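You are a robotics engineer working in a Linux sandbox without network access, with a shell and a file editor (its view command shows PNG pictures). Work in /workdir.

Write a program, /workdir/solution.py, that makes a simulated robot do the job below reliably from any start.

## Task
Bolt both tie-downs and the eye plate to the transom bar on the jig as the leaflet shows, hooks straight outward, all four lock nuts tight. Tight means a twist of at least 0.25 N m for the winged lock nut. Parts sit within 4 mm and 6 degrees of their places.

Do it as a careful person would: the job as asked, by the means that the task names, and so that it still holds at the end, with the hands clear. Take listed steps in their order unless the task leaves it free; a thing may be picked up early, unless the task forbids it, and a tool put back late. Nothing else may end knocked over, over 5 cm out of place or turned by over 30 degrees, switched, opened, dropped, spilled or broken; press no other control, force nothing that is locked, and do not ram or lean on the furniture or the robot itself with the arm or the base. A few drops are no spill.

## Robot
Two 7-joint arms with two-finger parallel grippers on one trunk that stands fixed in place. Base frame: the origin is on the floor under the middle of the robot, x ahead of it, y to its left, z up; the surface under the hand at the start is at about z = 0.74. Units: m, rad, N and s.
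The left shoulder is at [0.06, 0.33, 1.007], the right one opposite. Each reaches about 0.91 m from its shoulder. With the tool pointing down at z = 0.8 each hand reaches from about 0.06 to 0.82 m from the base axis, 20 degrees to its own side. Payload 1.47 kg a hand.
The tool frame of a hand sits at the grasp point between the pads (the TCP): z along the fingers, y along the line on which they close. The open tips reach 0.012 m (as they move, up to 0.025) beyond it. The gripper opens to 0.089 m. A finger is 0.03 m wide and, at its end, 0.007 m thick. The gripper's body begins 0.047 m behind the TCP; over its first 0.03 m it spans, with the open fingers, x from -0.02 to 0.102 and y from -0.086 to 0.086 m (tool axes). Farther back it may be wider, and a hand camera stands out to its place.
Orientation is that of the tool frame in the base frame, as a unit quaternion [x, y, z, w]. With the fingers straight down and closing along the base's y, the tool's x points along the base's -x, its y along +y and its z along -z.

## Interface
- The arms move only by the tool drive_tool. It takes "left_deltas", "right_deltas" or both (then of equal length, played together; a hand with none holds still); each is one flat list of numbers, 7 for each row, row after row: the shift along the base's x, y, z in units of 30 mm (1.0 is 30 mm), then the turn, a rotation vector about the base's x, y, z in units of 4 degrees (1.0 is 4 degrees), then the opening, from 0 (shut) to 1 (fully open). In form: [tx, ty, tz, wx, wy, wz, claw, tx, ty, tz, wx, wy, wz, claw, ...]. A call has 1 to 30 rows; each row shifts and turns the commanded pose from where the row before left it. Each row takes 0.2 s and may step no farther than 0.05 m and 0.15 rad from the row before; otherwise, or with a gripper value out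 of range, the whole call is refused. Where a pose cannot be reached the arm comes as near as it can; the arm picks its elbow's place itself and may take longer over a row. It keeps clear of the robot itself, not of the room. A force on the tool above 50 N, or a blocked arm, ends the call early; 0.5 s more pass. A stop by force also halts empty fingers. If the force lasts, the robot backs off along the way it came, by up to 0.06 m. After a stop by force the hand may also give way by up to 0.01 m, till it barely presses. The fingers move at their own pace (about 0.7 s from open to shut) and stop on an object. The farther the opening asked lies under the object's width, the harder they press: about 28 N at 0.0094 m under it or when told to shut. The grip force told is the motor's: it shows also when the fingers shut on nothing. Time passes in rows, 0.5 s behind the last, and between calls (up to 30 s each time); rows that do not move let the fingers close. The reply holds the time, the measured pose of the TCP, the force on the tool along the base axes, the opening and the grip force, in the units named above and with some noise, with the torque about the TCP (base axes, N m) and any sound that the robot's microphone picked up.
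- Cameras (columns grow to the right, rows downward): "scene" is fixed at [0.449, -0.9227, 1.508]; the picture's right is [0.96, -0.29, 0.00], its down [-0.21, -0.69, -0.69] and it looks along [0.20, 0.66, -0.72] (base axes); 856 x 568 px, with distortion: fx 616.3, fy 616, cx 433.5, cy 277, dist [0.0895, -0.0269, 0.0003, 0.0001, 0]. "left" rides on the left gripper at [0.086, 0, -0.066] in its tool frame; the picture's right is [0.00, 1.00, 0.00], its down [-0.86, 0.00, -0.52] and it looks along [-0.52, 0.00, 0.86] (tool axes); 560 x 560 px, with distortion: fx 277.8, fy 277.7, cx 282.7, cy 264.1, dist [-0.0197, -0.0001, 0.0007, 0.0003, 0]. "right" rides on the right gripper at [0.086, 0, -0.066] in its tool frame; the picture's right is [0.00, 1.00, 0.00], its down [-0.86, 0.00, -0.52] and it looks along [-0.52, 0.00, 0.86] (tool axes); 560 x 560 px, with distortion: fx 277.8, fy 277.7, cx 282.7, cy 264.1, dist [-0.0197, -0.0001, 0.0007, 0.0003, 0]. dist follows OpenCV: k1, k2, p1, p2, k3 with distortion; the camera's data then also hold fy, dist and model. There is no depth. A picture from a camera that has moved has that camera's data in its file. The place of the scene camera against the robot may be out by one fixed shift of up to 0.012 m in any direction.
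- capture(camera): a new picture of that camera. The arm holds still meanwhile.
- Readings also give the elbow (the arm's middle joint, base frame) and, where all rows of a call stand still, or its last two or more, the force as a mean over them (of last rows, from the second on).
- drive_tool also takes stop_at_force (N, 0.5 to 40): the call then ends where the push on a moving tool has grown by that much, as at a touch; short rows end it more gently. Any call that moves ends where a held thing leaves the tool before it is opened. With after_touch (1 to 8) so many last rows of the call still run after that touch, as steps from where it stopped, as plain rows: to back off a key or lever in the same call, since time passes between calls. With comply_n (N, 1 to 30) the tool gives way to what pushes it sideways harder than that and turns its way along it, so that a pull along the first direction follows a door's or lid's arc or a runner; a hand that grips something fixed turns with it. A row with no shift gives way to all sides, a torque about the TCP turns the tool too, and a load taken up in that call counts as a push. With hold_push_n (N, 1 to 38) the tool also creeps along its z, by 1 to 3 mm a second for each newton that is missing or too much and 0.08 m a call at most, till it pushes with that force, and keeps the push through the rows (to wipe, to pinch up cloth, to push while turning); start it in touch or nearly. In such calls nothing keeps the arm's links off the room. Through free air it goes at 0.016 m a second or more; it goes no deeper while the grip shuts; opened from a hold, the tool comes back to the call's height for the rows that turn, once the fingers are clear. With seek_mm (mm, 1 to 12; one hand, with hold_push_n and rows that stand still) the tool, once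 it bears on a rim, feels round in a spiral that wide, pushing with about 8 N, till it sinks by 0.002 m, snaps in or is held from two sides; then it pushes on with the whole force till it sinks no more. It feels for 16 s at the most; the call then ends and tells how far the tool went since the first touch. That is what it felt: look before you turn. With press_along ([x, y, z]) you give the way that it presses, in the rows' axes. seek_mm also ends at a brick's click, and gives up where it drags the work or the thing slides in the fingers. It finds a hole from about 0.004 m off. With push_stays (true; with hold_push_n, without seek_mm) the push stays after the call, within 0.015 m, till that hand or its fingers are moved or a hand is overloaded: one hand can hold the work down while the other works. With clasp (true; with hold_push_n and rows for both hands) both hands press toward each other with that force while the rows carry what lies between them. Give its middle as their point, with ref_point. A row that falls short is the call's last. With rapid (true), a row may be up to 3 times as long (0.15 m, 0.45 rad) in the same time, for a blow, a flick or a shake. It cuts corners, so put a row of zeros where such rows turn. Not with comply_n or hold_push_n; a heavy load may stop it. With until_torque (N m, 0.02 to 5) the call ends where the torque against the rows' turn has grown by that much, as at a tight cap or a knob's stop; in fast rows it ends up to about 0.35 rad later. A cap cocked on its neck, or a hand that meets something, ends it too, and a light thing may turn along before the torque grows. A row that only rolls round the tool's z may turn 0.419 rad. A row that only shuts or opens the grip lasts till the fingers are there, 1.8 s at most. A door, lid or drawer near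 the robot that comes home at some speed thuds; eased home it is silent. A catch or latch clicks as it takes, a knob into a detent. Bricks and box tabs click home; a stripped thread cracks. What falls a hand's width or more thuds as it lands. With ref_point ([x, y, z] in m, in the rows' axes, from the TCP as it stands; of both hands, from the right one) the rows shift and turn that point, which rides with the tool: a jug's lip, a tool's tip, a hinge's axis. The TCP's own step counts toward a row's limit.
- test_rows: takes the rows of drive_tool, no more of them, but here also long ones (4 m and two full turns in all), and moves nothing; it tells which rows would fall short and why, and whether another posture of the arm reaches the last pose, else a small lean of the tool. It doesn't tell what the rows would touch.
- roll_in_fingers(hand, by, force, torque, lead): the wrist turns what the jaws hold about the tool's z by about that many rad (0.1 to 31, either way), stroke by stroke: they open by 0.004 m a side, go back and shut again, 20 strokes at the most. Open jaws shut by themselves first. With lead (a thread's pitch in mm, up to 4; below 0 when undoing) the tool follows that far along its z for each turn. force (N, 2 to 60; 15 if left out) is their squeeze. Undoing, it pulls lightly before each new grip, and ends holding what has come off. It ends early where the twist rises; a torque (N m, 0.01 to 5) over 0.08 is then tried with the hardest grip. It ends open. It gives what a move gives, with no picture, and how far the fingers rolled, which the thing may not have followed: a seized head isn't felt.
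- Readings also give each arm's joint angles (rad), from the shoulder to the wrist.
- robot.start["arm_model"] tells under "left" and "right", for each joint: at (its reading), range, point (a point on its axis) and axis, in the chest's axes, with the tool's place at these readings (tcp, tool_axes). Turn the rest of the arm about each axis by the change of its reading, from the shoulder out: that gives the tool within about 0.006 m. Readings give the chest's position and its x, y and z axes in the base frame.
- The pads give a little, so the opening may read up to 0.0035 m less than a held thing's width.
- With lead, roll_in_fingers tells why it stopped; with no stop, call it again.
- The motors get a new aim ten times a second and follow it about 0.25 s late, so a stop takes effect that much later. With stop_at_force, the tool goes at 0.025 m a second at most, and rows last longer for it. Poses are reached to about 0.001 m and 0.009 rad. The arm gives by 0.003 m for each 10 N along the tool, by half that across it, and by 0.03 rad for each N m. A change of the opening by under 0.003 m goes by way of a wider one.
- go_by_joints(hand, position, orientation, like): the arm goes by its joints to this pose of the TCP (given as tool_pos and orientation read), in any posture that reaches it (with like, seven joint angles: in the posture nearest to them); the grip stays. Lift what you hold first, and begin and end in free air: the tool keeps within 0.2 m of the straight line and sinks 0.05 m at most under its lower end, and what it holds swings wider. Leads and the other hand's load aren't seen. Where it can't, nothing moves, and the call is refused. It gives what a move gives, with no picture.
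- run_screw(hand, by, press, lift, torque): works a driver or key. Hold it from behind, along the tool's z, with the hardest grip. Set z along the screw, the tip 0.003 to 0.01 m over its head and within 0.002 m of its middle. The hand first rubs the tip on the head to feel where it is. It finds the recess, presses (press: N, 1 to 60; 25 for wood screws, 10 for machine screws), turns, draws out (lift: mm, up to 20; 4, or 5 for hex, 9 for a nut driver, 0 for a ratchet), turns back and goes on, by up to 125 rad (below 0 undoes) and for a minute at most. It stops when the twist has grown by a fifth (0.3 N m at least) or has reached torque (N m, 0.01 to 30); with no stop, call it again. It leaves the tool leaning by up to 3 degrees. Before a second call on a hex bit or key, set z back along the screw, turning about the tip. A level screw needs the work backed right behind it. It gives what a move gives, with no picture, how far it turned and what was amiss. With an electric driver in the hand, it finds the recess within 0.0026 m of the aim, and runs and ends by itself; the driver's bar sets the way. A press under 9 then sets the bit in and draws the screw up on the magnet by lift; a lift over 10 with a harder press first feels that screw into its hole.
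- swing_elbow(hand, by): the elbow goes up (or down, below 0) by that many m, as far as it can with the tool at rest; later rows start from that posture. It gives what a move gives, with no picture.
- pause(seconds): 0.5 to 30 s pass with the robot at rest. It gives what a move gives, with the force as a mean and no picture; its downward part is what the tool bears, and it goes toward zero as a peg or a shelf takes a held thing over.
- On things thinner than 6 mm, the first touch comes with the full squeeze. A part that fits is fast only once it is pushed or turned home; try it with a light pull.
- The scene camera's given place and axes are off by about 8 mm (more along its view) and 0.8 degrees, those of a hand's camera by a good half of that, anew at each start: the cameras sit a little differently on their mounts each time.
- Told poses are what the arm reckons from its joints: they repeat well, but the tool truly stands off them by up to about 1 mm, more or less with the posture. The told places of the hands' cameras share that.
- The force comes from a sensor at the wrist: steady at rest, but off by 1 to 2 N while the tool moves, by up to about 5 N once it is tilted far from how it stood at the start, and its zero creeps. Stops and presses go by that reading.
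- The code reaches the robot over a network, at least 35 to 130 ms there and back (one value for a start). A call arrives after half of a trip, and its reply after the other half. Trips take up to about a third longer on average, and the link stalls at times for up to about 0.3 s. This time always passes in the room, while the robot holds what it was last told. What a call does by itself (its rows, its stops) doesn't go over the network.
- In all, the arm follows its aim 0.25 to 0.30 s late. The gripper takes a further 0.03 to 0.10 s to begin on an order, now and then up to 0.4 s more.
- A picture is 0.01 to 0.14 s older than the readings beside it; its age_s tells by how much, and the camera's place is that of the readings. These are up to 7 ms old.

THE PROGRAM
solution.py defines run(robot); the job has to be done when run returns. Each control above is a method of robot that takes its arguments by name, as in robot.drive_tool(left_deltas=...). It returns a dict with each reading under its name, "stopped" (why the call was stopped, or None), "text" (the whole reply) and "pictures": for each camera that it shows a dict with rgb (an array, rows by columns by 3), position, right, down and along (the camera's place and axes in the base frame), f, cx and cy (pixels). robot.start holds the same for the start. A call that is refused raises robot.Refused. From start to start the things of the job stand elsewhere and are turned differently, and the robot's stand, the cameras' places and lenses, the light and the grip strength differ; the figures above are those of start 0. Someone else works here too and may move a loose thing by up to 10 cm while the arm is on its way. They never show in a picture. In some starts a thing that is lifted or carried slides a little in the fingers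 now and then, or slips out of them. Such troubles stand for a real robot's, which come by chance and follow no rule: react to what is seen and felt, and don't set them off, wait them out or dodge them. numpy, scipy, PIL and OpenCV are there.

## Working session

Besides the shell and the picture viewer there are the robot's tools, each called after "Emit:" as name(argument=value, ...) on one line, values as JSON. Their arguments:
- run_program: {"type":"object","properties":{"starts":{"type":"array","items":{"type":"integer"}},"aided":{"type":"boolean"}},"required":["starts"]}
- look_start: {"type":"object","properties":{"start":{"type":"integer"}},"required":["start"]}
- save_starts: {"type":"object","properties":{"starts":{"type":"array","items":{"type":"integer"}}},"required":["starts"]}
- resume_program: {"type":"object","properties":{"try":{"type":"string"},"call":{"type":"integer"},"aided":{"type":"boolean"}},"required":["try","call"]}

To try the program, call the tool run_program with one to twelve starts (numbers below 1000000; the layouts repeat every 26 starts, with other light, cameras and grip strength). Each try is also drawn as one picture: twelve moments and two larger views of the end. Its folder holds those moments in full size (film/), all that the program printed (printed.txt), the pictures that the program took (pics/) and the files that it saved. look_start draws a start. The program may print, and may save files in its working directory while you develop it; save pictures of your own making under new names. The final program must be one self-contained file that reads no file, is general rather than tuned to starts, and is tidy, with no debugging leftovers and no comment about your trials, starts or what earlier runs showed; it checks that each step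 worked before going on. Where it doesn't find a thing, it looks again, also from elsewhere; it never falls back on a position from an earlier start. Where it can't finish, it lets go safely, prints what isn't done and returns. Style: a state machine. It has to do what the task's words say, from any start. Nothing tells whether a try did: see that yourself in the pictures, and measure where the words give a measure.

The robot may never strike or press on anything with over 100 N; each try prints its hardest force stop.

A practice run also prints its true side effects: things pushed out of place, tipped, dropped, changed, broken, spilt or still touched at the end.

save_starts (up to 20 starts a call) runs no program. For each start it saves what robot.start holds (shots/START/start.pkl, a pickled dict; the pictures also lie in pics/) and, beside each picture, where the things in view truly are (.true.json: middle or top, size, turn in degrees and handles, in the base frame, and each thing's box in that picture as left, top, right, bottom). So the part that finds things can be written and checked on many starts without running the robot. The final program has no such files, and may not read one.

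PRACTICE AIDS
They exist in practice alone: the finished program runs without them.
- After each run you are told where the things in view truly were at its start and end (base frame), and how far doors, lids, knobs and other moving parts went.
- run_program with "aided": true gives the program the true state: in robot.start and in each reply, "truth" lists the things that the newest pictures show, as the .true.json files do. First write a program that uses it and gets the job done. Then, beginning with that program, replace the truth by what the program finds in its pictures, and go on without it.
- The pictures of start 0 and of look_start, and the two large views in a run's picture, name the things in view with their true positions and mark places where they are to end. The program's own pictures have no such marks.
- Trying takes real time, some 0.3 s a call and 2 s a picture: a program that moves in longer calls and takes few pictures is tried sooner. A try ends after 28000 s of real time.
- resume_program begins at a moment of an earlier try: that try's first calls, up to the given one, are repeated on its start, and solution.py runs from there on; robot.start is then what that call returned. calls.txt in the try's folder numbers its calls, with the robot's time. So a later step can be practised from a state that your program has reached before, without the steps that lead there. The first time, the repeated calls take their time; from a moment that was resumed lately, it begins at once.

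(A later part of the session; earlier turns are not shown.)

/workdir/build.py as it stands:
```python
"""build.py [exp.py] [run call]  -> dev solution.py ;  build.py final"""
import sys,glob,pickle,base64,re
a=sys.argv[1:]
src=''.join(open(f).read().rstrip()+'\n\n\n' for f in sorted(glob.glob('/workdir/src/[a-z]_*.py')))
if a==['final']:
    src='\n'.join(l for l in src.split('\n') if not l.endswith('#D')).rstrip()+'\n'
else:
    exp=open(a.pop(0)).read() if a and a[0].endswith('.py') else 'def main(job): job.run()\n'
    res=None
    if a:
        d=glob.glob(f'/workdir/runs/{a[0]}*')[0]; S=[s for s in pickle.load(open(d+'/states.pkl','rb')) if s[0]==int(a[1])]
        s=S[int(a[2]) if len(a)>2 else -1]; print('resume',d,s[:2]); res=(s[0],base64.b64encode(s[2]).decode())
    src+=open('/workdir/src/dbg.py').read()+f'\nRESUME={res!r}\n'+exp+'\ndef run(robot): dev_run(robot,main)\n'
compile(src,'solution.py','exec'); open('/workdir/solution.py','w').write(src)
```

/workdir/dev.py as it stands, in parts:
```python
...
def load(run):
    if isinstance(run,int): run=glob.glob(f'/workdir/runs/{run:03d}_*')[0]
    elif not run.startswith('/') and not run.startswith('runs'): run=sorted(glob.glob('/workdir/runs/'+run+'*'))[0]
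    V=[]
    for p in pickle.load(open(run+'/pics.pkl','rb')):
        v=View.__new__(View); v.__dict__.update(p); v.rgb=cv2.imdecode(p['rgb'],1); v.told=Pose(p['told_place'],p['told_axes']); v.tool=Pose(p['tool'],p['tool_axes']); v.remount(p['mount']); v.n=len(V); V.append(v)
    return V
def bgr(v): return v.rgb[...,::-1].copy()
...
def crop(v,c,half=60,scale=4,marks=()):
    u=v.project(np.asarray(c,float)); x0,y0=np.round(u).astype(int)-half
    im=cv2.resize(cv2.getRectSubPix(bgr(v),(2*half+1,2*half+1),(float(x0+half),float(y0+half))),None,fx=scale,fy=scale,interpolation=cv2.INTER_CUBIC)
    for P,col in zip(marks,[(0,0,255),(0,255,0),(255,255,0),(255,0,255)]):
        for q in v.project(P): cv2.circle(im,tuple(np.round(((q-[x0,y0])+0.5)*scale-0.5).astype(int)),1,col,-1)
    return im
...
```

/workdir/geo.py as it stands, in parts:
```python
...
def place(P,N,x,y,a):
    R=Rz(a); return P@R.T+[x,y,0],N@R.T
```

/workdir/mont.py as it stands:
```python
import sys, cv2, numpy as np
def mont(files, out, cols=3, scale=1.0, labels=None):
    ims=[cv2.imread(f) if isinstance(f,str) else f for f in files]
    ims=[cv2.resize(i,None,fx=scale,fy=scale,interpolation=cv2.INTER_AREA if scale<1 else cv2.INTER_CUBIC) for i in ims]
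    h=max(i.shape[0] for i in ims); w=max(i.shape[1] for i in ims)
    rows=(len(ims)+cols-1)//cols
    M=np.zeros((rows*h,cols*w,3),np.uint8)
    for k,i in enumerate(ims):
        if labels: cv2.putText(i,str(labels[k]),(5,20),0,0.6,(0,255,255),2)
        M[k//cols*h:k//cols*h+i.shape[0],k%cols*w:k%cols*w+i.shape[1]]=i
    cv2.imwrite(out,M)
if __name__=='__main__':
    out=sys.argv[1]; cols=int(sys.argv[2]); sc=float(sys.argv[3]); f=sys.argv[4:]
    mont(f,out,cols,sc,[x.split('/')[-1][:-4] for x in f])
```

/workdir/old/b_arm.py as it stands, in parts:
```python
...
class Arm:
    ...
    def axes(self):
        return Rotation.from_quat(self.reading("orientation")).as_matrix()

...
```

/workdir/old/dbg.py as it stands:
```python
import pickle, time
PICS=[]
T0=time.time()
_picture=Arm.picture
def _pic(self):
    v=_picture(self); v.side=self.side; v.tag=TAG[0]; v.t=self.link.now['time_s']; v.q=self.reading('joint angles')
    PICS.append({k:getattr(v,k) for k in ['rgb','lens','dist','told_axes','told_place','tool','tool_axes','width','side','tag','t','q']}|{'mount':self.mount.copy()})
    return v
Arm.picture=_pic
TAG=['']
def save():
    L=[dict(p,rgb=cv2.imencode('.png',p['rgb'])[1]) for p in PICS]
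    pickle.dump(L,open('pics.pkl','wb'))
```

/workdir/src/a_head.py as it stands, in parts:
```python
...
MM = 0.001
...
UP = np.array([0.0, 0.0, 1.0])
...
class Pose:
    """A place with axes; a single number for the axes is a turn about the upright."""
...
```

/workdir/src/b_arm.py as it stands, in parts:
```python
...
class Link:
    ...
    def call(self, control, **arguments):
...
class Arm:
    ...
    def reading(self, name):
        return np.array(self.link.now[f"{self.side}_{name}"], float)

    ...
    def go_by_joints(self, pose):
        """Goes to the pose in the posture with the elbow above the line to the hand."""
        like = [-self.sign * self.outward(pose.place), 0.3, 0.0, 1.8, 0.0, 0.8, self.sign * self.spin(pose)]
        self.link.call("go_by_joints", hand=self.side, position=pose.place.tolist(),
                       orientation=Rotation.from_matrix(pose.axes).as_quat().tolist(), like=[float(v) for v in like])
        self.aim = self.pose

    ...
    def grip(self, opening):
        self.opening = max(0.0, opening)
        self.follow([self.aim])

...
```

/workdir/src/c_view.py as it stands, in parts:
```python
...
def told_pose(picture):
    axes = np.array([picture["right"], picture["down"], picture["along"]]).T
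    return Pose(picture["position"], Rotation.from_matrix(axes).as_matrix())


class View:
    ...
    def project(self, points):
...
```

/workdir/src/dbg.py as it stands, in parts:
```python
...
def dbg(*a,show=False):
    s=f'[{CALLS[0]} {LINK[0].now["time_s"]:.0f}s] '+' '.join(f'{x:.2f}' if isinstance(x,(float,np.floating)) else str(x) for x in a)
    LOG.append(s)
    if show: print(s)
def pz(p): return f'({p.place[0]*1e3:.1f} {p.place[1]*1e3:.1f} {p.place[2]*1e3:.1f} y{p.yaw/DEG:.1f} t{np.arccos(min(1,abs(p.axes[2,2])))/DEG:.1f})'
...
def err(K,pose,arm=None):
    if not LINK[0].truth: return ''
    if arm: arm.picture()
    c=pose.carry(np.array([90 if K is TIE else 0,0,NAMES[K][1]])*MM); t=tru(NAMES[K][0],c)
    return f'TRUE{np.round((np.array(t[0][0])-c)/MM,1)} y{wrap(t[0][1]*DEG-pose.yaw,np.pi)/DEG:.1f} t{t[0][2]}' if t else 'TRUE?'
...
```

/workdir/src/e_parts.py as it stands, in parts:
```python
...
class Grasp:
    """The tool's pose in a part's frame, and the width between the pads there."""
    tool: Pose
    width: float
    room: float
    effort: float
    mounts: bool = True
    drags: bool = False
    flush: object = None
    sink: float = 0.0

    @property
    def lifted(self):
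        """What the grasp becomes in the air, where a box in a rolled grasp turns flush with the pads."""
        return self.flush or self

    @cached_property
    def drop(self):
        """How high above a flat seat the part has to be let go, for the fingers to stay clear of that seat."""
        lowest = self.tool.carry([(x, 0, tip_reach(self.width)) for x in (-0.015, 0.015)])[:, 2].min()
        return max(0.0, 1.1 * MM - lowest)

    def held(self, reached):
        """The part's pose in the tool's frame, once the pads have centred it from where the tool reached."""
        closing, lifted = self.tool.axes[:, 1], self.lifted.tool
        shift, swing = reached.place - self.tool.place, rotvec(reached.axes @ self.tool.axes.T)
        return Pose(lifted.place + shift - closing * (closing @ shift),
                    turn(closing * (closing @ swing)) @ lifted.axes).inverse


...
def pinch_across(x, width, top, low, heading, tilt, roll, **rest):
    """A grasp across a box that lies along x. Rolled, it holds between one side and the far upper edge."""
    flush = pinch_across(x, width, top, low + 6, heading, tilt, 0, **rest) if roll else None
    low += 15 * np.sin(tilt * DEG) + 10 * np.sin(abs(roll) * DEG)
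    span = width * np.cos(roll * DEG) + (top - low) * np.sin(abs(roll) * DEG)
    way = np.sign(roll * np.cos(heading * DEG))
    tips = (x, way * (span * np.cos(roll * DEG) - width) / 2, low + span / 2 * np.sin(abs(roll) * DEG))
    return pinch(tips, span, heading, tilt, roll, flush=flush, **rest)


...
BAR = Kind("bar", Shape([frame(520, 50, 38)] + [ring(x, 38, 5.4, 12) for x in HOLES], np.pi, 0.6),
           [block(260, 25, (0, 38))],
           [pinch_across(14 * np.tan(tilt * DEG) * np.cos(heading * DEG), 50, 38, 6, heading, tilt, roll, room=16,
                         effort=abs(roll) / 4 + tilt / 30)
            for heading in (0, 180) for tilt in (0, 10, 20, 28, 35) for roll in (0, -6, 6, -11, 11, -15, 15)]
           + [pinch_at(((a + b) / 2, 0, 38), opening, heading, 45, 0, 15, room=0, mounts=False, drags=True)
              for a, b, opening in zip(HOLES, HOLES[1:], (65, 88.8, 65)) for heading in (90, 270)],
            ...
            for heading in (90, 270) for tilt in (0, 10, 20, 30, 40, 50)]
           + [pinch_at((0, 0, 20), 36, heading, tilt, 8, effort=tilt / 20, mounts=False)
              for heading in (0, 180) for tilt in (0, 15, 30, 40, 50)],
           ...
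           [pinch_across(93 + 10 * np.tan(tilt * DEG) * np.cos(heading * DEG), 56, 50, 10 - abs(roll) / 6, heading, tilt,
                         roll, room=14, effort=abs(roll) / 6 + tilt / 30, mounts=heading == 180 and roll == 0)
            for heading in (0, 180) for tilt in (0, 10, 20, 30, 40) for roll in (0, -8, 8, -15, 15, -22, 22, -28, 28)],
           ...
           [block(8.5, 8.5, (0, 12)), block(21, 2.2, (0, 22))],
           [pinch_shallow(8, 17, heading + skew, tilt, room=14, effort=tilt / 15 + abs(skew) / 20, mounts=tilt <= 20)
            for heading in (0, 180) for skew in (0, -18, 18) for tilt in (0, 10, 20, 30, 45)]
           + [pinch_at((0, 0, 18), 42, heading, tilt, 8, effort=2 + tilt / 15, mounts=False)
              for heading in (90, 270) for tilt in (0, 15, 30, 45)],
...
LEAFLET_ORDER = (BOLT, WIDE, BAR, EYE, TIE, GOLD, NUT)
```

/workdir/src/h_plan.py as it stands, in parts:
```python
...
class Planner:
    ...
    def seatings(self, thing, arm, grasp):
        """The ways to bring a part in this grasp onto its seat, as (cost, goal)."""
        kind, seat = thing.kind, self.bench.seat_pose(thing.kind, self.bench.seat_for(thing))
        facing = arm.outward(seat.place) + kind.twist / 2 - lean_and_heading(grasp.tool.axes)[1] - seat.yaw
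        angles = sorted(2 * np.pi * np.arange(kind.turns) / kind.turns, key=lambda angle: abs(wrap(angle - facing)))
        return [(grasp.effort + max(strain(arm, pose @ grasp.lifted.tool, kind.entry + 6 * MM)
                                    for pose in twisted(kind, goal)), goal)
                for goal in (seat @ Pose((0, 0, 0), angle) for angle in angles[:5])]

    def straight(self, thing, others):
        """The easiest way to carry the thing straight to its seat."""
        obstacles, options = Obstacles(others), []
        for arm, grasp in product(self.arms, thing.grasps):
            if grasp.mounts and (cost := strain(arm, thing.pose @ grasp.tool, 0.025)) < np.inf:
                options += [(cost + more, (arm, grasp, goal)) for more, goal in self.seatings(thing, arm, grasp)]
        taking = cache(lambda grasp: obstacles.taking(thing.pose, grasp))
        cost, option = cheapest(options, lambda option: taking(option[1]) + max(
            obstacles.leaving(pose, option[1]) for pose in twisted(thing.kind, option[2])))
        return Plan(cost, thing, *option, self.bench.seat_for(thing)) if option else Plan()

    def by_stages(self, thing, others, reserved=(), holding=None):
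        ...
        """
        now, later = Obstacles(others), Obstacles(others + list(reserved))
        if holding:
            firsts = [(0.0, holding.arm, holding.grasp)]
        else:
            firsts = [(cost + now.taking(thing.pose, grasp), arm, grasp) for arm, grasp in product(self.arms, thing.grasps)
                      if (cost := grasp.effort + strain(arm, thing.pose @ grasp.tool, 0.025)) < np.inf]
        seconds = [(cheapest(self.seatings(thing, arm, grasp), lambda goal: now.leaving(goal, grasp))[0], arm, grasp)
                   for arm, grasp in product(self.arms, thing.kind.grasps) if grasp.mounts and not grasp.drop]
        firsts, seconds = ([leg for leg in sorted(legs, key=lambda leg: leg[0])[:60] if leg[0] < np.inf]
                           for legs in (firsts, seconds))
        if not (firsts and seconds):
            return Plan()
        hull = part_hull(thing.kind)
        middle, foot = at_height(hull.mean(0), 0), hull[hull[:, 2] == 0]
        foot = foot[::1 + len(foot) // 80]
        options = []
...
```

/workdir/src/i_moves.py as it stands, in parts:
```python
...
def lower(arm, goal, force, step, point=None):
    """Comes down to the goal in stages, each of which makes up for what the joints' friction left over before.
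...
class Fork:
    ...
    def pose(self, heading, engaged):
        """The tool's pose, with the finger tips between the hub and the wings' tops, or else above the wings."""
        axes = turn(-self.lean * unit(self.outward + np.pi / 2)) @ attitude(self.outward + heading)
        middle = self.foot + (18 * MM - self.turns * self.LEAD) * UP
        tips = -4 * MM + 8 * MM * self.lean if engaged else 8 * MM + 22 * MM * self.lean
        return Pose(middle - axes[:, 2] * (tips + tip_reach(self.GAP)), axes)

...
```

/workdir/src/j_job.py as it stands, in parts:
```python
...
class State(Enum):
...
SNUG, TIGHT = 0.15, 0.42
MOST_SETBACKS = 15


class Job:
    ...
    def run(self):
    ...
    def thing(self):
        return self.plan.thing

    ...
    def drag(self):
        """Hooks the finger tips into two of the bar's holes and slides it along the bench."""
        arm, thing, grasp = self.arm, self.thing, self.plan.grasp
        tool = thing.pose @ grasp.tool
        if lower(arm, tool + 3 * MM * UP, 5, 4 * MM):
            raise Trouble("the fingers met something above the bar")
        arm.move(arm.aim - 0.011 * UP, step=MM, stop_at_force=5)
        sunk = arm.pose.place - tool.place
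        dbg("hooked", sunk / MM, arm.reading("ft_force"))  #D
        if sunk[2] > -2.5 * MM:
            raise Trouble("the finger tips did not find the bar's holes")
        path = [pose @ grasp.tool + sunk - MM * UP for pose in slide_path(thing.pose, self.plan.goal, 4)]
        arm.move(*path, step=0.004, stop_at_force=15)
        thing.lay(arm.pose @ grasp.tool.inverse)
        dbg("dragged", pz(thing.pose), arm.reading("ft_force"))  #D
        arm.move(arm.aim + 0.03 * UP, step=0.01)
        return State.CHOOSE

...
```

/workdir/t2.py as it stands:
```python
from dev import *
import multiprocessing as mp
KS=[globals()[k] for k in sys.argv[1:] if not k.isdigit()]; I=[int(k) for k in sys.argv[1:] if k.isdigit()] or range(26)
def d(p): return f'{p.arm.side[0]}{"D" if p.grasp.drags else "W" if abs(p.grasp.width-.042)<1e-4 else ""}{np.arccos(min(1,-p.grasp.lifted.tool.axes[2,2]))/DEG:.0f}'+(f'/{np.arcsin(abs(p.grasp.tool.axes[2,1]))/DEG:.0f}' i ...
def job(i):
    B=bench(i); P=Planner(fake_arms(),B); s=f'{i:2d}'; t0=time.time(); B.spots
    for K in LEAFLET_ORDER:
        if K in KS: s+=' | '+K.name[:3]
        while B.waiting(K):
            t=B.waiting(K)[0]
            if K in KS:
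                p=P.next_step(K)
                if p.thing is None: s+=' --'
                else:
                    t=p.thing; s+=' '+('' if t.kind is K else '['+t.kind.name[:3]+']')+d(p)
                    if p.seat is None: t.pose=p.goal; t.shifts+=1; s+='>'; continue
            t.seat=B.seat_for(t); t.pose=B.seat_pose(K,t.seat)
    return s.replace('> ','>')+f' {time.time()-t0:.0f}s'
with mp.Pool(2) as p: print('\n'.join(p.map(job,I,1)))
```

```bash
cd /workdir && export OMP_NUM_THREADS=1 && sed -n '243,290p' runs/022_start56/log.txt | grep -v candidate | grep -v stage| cut -c1-200; cat > t.py <<'E'
from dev import *
V=[v for v in load('022_start56') if v.tag.startswith('bar') and 'review' not in v.tag]
for v in V:
    print(v.n,v.call,v.tag,[(t['name'][:9],np.round(np.array(t['centre'])*1000).astype(int).tolist(),t['yaw'],t['tilt']) for t in v.truth if ('bolt' in t['name'] and t['tilt']>0) or 'bar' in t['name']])
S=[v for v in V if v.call in(249,250,259,276,293,304,336,337,338,345,346,347,348,349,350,351,352,353,354,355,356,357,358)]
mont([bgr(v) for v in S[:8]],'view/a.png',4,0.6,[v.call for v in S])
E
python3 t.py
```

```text
[319 485s] found wing nut (740.0 -220.9 740.0 y71.0 t0.0) (740.3 -219.9 740.0 y70.8 t0.0)
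[319 485s] ----- bar 0 left (2.6 -0.0 32.4 y180.0 t20.0) 1.47 (685.7 34.8 761.8 y90.0 t0.0)
[323 497s] hover (803.7 181.0 740.0 y134.8 t0.0) (803.8 181.4 740.0 y134.8 t0.0) 0.96 TRUE[-0.8 -1.4  0. ] y0.2 t0
[326 502s] down [-0.76 -0.35 -0.09]
[327 503s] grip 50.20 50.00 [-1.8 -0.8  1. ] 27.8
[329 504s] lifted 50.20 TRUE[-0.2 -1.4  0.3] y0.2 t0
[331 509s]   pinpoint [0.05 0.48 0.  ] [0.77 0.96 0.  ] 64 189
[331 509s] seat [0.82 1.44 0.  ] 0.94
[336 516s] above False [ 0.01 -0.41 56.91] TRUE[-0.4 -1.   0.3] y-0.1 t0
[337 517s] touch [-0.24  0.65 52.41] 0.00 [ 0.1 -0.5 -6.1]
[337 517s] MISS bar 52.40
[343 523s] above False [ 0.12 -2.32 57.  ] TRUE[-0.7 -1.9  0.2] y-0.1 t3
[344 525s] touch [ 0.07 -1.37 47.8 ] 0.00 [-0.4  0.4 -6. ]
[345 527s] touch [-0.75 -2.48 42.49] 0.00 [ 0.  -1.1 -6.5]
[346 528s] touch [-0.95 -2.48 40.69] 0.00 [ 0.5 -0.8 -6.7]
[347 534s] touch [ 0.02 -2.31 10.31] 0.00 [-0.1 -0.5 -5.7]
[348 536s] touch [ 0.16 -2.75  8.21] 0.00 [ 0.1 -0.5 -3.6]
[349 537s] touch [ 0.27 -2.75  8.11] 0.00 [ 0.1  0.4 -2.4]
[353 541s] check bar [ 2.23 -1.89  0.  ] 0.49 0.26 TRUE[53.5 -0.3 -9.8] y-0.0 t90
[354 545s] resync [ 0.46  0.41 -0.33] [ 0.11 -0.72 -0.07]
[356 547s] check bar [ 2.32 -0.26  0.  ] 0.23 0.38 TRUE[53.5 -0.3 -9.8] y-0.0 t90
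[358 549s] check bar [ 3.73 -0.13  0.  ] 2.75 0.23 TRUE[53.5 -0.3 -9.8] y-0.0 t90
[358 549s] UNCONFIRMED bar
[358 549s] ----- eye plate 0 right (0.0 3.7 38.1 y-90.0 t20.0) 0.47 (685.7 34.8 799.8 y90.0 t0.0)
[362 558s] hover (576.8 -372.4 740.0 y24.3 t0.0) (576.6 -372.9 740.0 y24.3 t0.0) 0.89 TRUE[-0.6  0.9  0.5] y-0.3 t0
[365 563s] down [-0.35  0.34  0.52]
[366 564s] grip 8.00 7.00 [-0.2  1.1 -0.3] 28.0
[368 565s] lifted 8.00 TRUE[0.  0.3 0. ] y0.4 t0
[370 570s]   pinpoint [4.69 0.25 0.  ] [0.37 0.12 0.  ] 32 80
[370 570s] seat [4.69 0.25 0.  ] 0.09
[376 577s] above False [ 0.21  0.4  19.41] TRUE[-0.5  0.6  0.3] y0.1 t0
[377 581s] touch [ 0.71  0.1  -1.29] 0.00 [ 0.   0.4 -2. ]
[381 585s] check eye plate [0.29 2.85 0.  ] -0.27 0.18 TRUE[-36.4  -8.1 -48.3] y-36.0 t10
[383 588s] check eye plate [3.03 0.97 0.  ] 0.05 0.30 TRUE[-36.4  -8.1 -48.3] y-36.0 t10
[385 591s] check eye plate [-0.41  3.79  0.  ] -2.14 0.08 TRUE[-36.4  -8.1 -48.3] y-36.0 t10
[385 591s] UNCONFIRMED eye plate
[385 591s] ----- tie-down 1 left (95.0 -0.0 33.9 y180.0 t10.0) 1.10 (685.6 154.8 799.8 y90.0 t0.0)
[389 600s] hover (829.5 540.2 740.0 y-139.0 t0.0) (829.7 540.3 740.0 y-138.9 t0.0) 0.81 TRUE[-0.9 -2.1  0. ] y-0.1 t0
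61 238 bar approach [('short hex', [678, 87, 786], -91.0, 16), ('transom b', [794, 106, 759], 86.0, 0)]
62 244 bar pick [('short hex', [678, 87, 786], -91.0, 16), ('transom b', [797, 106, 778], 86.0, 12)]
63 246 bar align [('short hex', [678, 87, 786], -91.0, 16), ('transom b', [625, 35, 846], 89.0, 3)]
64 249 bar insert [('short hex', [678, 87, 786], -91.0, 16), ('transom b', [685, 35, 835], 89.0, 3)]
65 258 bar insert [('short hex', [678, 87, 786], -91.0, 16), ('transom b', [685, 33, 837], 89.0, 3)]
66 265 bar insert [('short hex', [679, 88, 786], -91.0, 17), ('short hex', [685, -13, 786], -90.0, 1), ('short hex', [685, -84, 786], -90.0, 3), ('transom b', [686, 37, 840], 90.0, 4)]
67 274 bar insert [('short hex', [679, 88, 786], -91.0, 17), ('short hex', [686, -85, 786], -90.0, 1), ('transom b', [688, 35, 841], 90.0, 5)]
68 284 bar insert [('short hex', [678, 88, 786], -92.0, 18), ('transom b', [683, 36, 841], 90.0, 2)]
69 292 bar insert [('short hex', [678, 89, 786], -92.0, 19), ('transom b', [684, 34, 842], 90.0, 3)]
70 299 bar insert [('short hex', [677, 89, 786], -93.0, 21), ('short hex', [686, -84, 786], -90.0, 3), ('transom b', [688, 37, 842], 90.0, 4)]
71 303 bar recover [('short hex', [677, 89, 786], -93.0, 21), ('transom b', [688, 36, 887], 90.0, 2)]
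77 323 bar approach [('short hex', [677, 89, 786], -93.0, 21), ('transom b', [803, 180, 759], 135.0, 0)]
78 329 bar pick [('short hex', [677, 89, 786], -93.0, 21), ('transom b', [803, 180, 784], 135.0, 0)]
79 331 bar align [('short hex', [677, 89, 786], -93.0, 21), ('transom b', [624, 33, 857], 90.0, 0)]
80 336 bar insert [('short hex', [677, 89, 786], -93.0, 21), ('transom b', [686, 35, 838], 90.0, 0)]
81 343 bar insert [('short hex', [676, 89, 786], -93.0, 23), ('transom b', [686, 32, 838], 90.0, 3)]
82 353 bar check [('short hex', [726, 156, 767], -92.0, 89), ('short hex', [648, 108, 759], -138.0, 120), ('short hex', [720, -12, 770], -90.0, 85), ('short hex', [719, -85, 774], -88.0, 93), ('transom b', [740, 36, 771], 90.0, 90)]
83 356 bar check [('short hex', [726, 156, 767], -92.0, 89), ('short hex', [648, 108, 759], -138.0, 120), ('short hex', [720, -12, 770], -90.0, 85), ('short hex', [719, -85, 774], -88.0, 93), ('transom b', [740, 36, 771], 90.0, 90)]
84 358 bar check [('short hex', [726, 156, 767], -92.0, 89), ('short hex', [648, 108, 759], -138.0, 120), ('short hex', [720, -12, 770], -90.0, 85), ('short hex', [719, -85, 774], -88.0, 93), ('transom b', [740, 36, 771], 90.0, 90)]
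```

View /workdir/view/a.png

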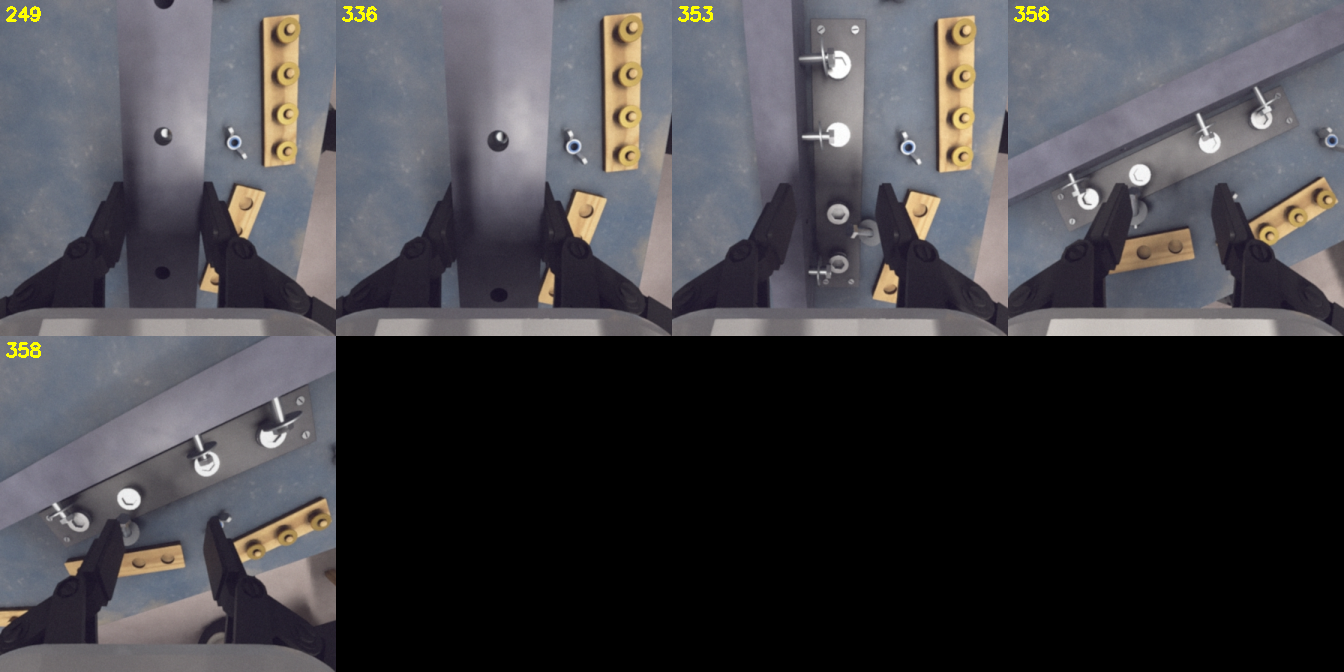

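```bash
cd /workdir && export OMP_NUM_THREADS=1 && cat > t.py <<'E'
from dev import *
V=load('022_start56'); last=None
for v in V[:62]:
    s=[(np.round(np.array(t['centre'])*1000).astype(int).tolist(),t['yaw'],t['tilt']) for t in v.truth if ('bolt' in t['name'] and t['tilt']>0)]
    if s!=last: print(v.n,v.call,v.tag,s)
    last=s
E
python3 t.py; awk -F'[][ ]' '$2>=150 && $2<=216' runs/022_start56/log.txt | grep -v stage | grep -v pinp| cut -c1-170
```

```text
0 4 survey []
24 85 bolt pick [([590, 124, 802], -104.0, 1)]
25 87 bolt align [([652, 0, 811], -90.0, 1)]
26 92 bolt insert []
30 108 bolt align [([652, -73, 810], -90.0, 1)]
31 113 bolt insert []
42 165 wide washer check [([678, 87, 786], -91.0, 16)]
[150 236s] lifted 31.50 TRUE[-1.6 -0.9 -0.5] y0.4 t1
[152 240s] seat [0.72 1.41 0.  ] 1.00
[160 249s] above False [ 0.73  0.56 58.5 ] TRUE[-4.1 -0.8  0.7] y16.0 t0
[161 255s] touch [ 0.68 -0.18  3.6 ] 5.41 [ 1.5 -0.8  0. ]
[165 260s] check wide washer [-2.72  0.76  0.  ] 0.00 0.74 TRUE[-3.4 -0.2  2.2] y14.0 t12
[167 262s] check wide washer [-1.66  0.55  0.  ] 0.00 0.72 TRUE[-3.4 -0.2  2.2] y14.0 t12
[167 262s] ----- wide washer 1 left (1.0 -0.9 23.9 y-40.0 t20.0) 0.47 (685.7 -13.2 759.8 y30.0 t0.0)
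[170 268s] hover (570.0 384.2 759.0 y69.8 t0.0) (570.2 384.5 759.0 y69.8 t0.0) 0.78 TRUE[-1.2 -1.5  0. ] y0.2 t0
[173 273s] down [-0.5   0.16  0.21]
[174 274s] grip 31.50 32.00 [-0.1  0.4 -1.2] 15.8
[176 276s] lifted 31.50 TRUE[-0.9 -1.5  0.4] y0.2 t1
[178 280s] seat [0.57 1.53 0.  ] 1.00
[183 286s] above False [-0.03 -0.01 59.  ] TRUE[-1.2 -0.4  0.2] y0.3 t1
[184 292s] touch [ 0.47 -0.11  4.4 ] 5.41 [ 0.  -0.2 -1. ]
[188 296s] check wide washer [0.06 0.3  0.  ] 0.00 0.91 TRUE[-1.2 -1.4  0.2] y-0.0 t0
[188 296s] ----- wide washer 0 left (0.5 -1.3 23.9 y-70.0 t20.0) 0.43 (685.7 -85.2 759.8 y60.0 t0.0)
[191 301s] hover (552.7 337.2 759.0 y69.8 t0.0) (553.2 337.8 759.0 y69.8 t0.0) 0.72 TRUE[-1.2 -1.8  0. ] y0.2 t0
[194 306s] down [-0.49  0.63 -0.49]
[195 307s] grip 31.90 32.00 [-0.4  0.  -1.3] 15.6
[197 309s] lifted 31.90 TRUE[-1.3 -1.2 -0. ] y0.2 t0
[199 313s] seat [0.87 1.42 0.  ] 0.94
[204 319s] above False [ 0.25 -0.29 59.91] TRUE[-1.8  0.   0.3] y-0.6 t0
[205 325s] touch [ 0.11 -0.05  2.51] 5.41 [ 0.   0.2 -1.5]
[209 330s] check wide washer [-0.35  0.65  0.  ] 0.00 0.94 TRUE[-1.6 -0.2  0.2] y-1.0 t0
[212 337s] resync [-0.6  -2.2   1.04] [ 0.03 -0.04 -0.11]
```

```bash
cd /workdir && export OMP_NUM_THREADS=1 && cat > t.py <<'E'
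import glob,re,numpy as np,collections
S=collections.defaultdict(list)
for d in sorted(glob.glob('runs/022*')):
    kind=None; first=True
    for l in open(d+'/log.txt'):
        if d.endswith('56') and int(l[1:].split()[0])>340: break
        if '-----' in l: kind=l.split('----- ')[1][:4]; first=True
        b=l.split('] ',1)[1].strip()
        if b.startswith('hover'): S[kind,'hover'].append(float(b.split(') ')[2].split()[0]))
        if b.startswith('seat'): S[kind,'seat'].append(float(b.split()[-1]))
        if b.startswith('check'):
            S[kind,'check1' if first else 'check+'].append(float(b.split(' TRUE')[0].split()[-1])); first=False
for k in sorted(S): v=np.sort(S[k]); print(k,len(v),v[:9],'med',np.median(v))
E
python3 t.py; cat > t.py <<'E'
from dev import *
ims=[];lab=[]
for s,calls in ((76,(420,422,424,493,495,497)),(57,(461,463,465)),(54,(468,470,472,475))):
    for v in load(f'022_start{s}'):
        if v.call in calls and 'gold' in v.tag:
            T=[t for t in v.truth if 'small gold' in t['name']]
            t=min(T,key=lambda t:np.linalg.norm(v.project(np.array(t['centre']))-[280,280]) if 'check' in v.tag and t['centre'][2]>.79 else 1e4+np.linalg.norm(np.array(t['centre'])-v.tool.place))
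            ims.append(crop(v,t['centre'],50,3)); lab.append(f'{s} {v.call}')
mont(ims,'view/a.png',5,0.9,lab)
E
python3 t.py
```

```text
('bar ', 'check+') 1 [0.86] med 0.86
('bar ', 'check1') 9 [0.62 0.64 0.7  0.7  0.71 0.77 0.8  0.81 0.82] med 0.71
('bar ', 'hover') 45 [0.05 0.05 0.05 0.07 0.07 0.07 0.07 0.07 0.08] med 0.79
('bar ', 'seat') 11 [0.72 0.88 0.88 0.91 0.94 0.94 0.94 0.94 0.94] med 0.94
('bolt', 'check1') 48 [0.88 0.94 0.94 0.94 0.94 1.   1.   1.   1.  ] med 1.0
('bolt', 'hover') 48 [0.63 0.65 0.67 0.67 0.67 0.68 0.68 0.7  0.7 ] med 0.75
('bolt', 'seat') 48 [0.5  0.59 0.75 0.75 0.75 0.88 0.88 0.88 0.88] med 0.97
('eye ', 'check1') 9 [0.81 0.84 0.86 0.92 0.93 0.96 1.   1.   1.  ] med 0.93
('eye ', 'hover') 13 [0.7  0.89 0.93 0.99 0.99 0.99 0.99 1.   1.  ] med 0.99
('eye ', 'seat') 9 [0.38 0.97 1.   1.   1.   1.   1.   1.   1.  ] med 1.0
('gold', 'check+') 22 [0.22 0.22 0.24 0.24 0.24 0.31 0.36 0.47 0.5 ] med 0.555
('gold', 'check1') 35 [0.28 0.38 0.45 0.47 0.47 0.54 0.55 0.55 0.57] med 0.65
('gold', 'hover') 36 [0.42 0.5  0.53 0.55 0.57 0.6  0.62 0.65 0.7 ] med 0.8
('gold', 'seat') 35 [0.38 0.5  0.5  1.   1.   1.   1.   1.   1.  ] med 1.0
('tie-', 'check+') 1 [0.7] med 0.7
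('tie-', 'check1') 18 [0.59 0.69 0.8  0.82 0.82 0.86 0.91 0.91 0.93] med 0.93
('tie-', 'hover') 32 [0.63 0.63 0.66 0.88 0.94 0.96 0.96 0.96 0.98] med 1.0
('tie-', 'seat') 18 [0.94 1.   1.   1.   1.   1.   1.   1.   1.  ] med 1.0
('wide', 'check+') 1 [0.72] med 0.72
('wide', 'check1') 42 [0.74 0.82 0.82 0.82 0.83 0.84 0.85 0.85 0.88] med 0.91
('wide', 'hover') 44 [0.66 0.68 0.7  0.72 0.72 0.75 0.76 0.78 0.78] med 0.85
('wide', 'seat') 42 [0.81 0.81 0.88 0.88 0.94 0.94 1.   1.   1.  ] med 1.0
('wing', 'hover') 57 [0.71 0.78 0.79 0.79 0.82 0.82 0.83 0.83 0.83] med 0.97
('wing', 'seat') 25 [0.25 0.38 0.5  0.5  0.69 0.69 0.69 0.69 0.75] med 0.81
```

View /workdir/view/a.png

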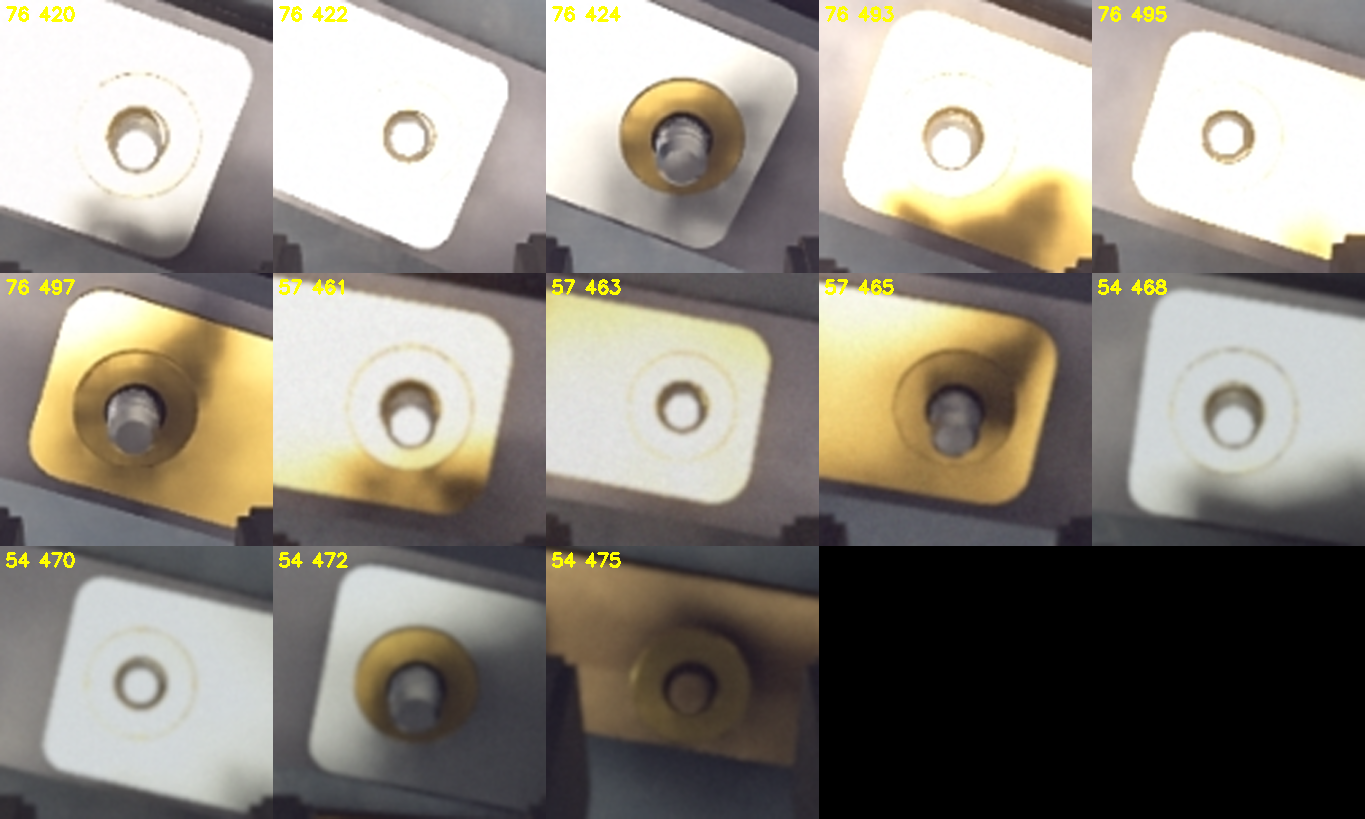

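```bash
cd /workdir && export OMP_NUM_THREADS=1 && mkdir -p old/v2 && cp src/*.py old/v2/ && python3 - <<'E'
import re
def sub(f,a,b,n=1):
    s=open(f).read(); assert s.count(a)>=1,(f,a); open(f,'w').write(s.replace(a,b) if n==0 else s.replace(a,b,n))
P='src/e_parts.py'
sub(P,"    mounts: bool = True\n","    mounting: float = 0.0\n")
sub(P,"flush = pinch_across(x, width, top, low + 6,","flush = pinch_across(x, width, top, low + 0.95 * abs(roll),")
sub(P,"effort=abs(roll) / 4 + tilt / 30)","effort=abs(roll) / 4 + tilt / 30, mounting=(roll / 3.5) ** 2)")
sub(P,"room=0, mounts=False, drags=True","room=0, effort=2, mounting=np.inf, drags=True")
sub(P,"effort=tilt / 20, mounts=False","effort=tilt / 20, mounting=np.inf")
sub(P,"mounts=heading == 180 and roll == 0)","\n                         mounting=0 if heading == 180 and roll == 0 else np.inf)")
sub(P,"mounts=tilt <= 20)","\n                          mounting=0 if tilt <= 20 else np.inf)")
sub(P,"effort=2 + tilt / 15, mounts=False","effort=2 + tilt / 15, mounting=np.inf")
H='src/h_plan.py'
sub(H,"[(grasp.effort + max(strain","[(grasp.effort + grasp.mounting + max(strain")
sub(H,"if grasp.mounts and (cost","if grasp.mounting < np.inf and (cost")
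sub(H,"if grasp.mounts and not grasp.drop]","if grasp.mounting < np.inf and not grasp.drop]")
sub('src/j_job.py',"sunk - MM * UP for","sunk - HOOK[0] * UP for")
sub('src/j_job.py',"MOST_SETBACKS = 15\n","MOST_SETBACKS = 15\nHOOK = [MM]\n")
E
python3 t2.py BAR
```

```text
 0 | bar [win]r20:4>rD45:6>r28:2 4s
 1 | bar [eye]r0:1>lD45:5>l35:3 4s
 2 | bar rD45:5>l28:2 4s
 3 | bar [eye]r20:2>rD45:8>r35:4 6s
 4 | bar [win]l30:4>lD45:5>l35:2 5s
 5 | bar rD45:7>r28:3 2s
 6 | bar [win]r0:1>lD45:7>l28:3 6s
 7 | bar [eye]r0:1>rD45:4>r28:2 10s
 8 | bar [tie]l0:3>[win]r0:2>rD45:6>l35:3 10s
 9 | bar rD45:7>l35:2 3s
10 | bar rD45:5>r20:2 3s
11 | bar [win]r0:1>rD45:6>l28:2 6s
12 | bar lD45:6>l35:3 3s
13 | bar rD45:19>[tie]r20:6>rD45:6>r35:3 7s
14 | bar [tie]l10:2>[win]r0:3>rD45:6>r28:2 6s
15 | bar [tie]r10:4>[eye]r20:2>rD45:8>r28:3 8s
16 | bar [tie]l0:8>[tie]l0:7>lD45:5>l10:1 10s
17 | bar [tie]l0:2>rD45:6>l35:3 3s
18 | bar [win]r0:2>lD45:5>l28:2 4s
19 | bar rD45:6>r28:2 4s
20 | bar l35:4 0s
21 | bar [win]r0:3>lD45:18>l35/6:13 13s
22 | bar rD45:5>r28:2 2s
23 | bar [win]r0:2>rD45:5>r28:2 5s
24 | bar [eye]r0:1>rD45:7>r28:2 5s
25 | bar [tie]l0:2>[eye]r0:2>rD45:5>r28:2 6s
```

```bash
cd /workdir && export OMP_NUM_THREADS=1 && cat > x11.py <<'E'
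def hull_pictures(job):
    arm=job.arms[1]; sc=told_pose(job.link.now['pictures']['scene']); out=[]
    r,d,a=sc.axes.T; c=sc.place+0.5*a+0.10*d
    for name,x in (('x',-a),('y',r)):
        z=d; arm.go_by_joints(Pose(c,np.array([x,np.cross(z,x),z]).T)) if False else None
        arm.link.call('go_by_joints',hand='right',position=c.tolist(),orientation=Rotation.from_matrix(np.array([x,np.cross(z,x),z]).T).as_quat().tolist()); arm.aim=arm.pose
        for o in ((0.0888,0.031,0.011) if name=='x' else (0.031,)):
            arm.grip(o); p=arm.link.call('capture',camera='scene')['pictures']['scene']
            out.append((name,arm.width,arm.pose.place,arm.pose.axes,dict(p),arm.reading('joint angles')))
    pickle.dump(out,open('hull.pkl','wb'))
def main(job):
    global LEAFLET_ORDER
    if abs(job.arms[0].pose.place[0]-0.4836)<2e-4 and abs(job.arms[0].pose.place[1]-0.0844)<2e-4: return hull_pictures(job)
    HOOK[0]=(3 if int(job.arms[0].pose.place[2]*1e4)%2 else 6)*MM
    drag=job.drag; n=[0]
    def drag2():
        start=job.thing.pose; r=drag(); n[0]+=1
        dbg('DRAG',HOOK[0]/MM,'hook',round(job.plan.grasp.tool.place[0]/MM),pz(start),pz(job.plan.goal),job.arm.reading('ft_force'),err(BAR,job.thing.pose,job.arm),show=True)
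        return r if n[0]<3 else State.DONE
    job.drag=drag2
    choose=job.choose
    def choose2():
        global LEAFLET_ORDER
        keep=LEAFLET_ORDER; LEAFLET_ORDER=(BAR,)
        r=choose(); LEAFLET_ORDER=keep
        return r
    job.choose=choose2
    job.pick0=job.pick
    job.pick=lambda: State.DONE if job.kind is BAR and job.plan.seat is not None else job.pick0()
    globals()['checkpoint']=lambda j,l: TAG.__setitem__(0,l.lower())
    job.run()
E
python3 build.py x11.py
```

```text
(no output)
```

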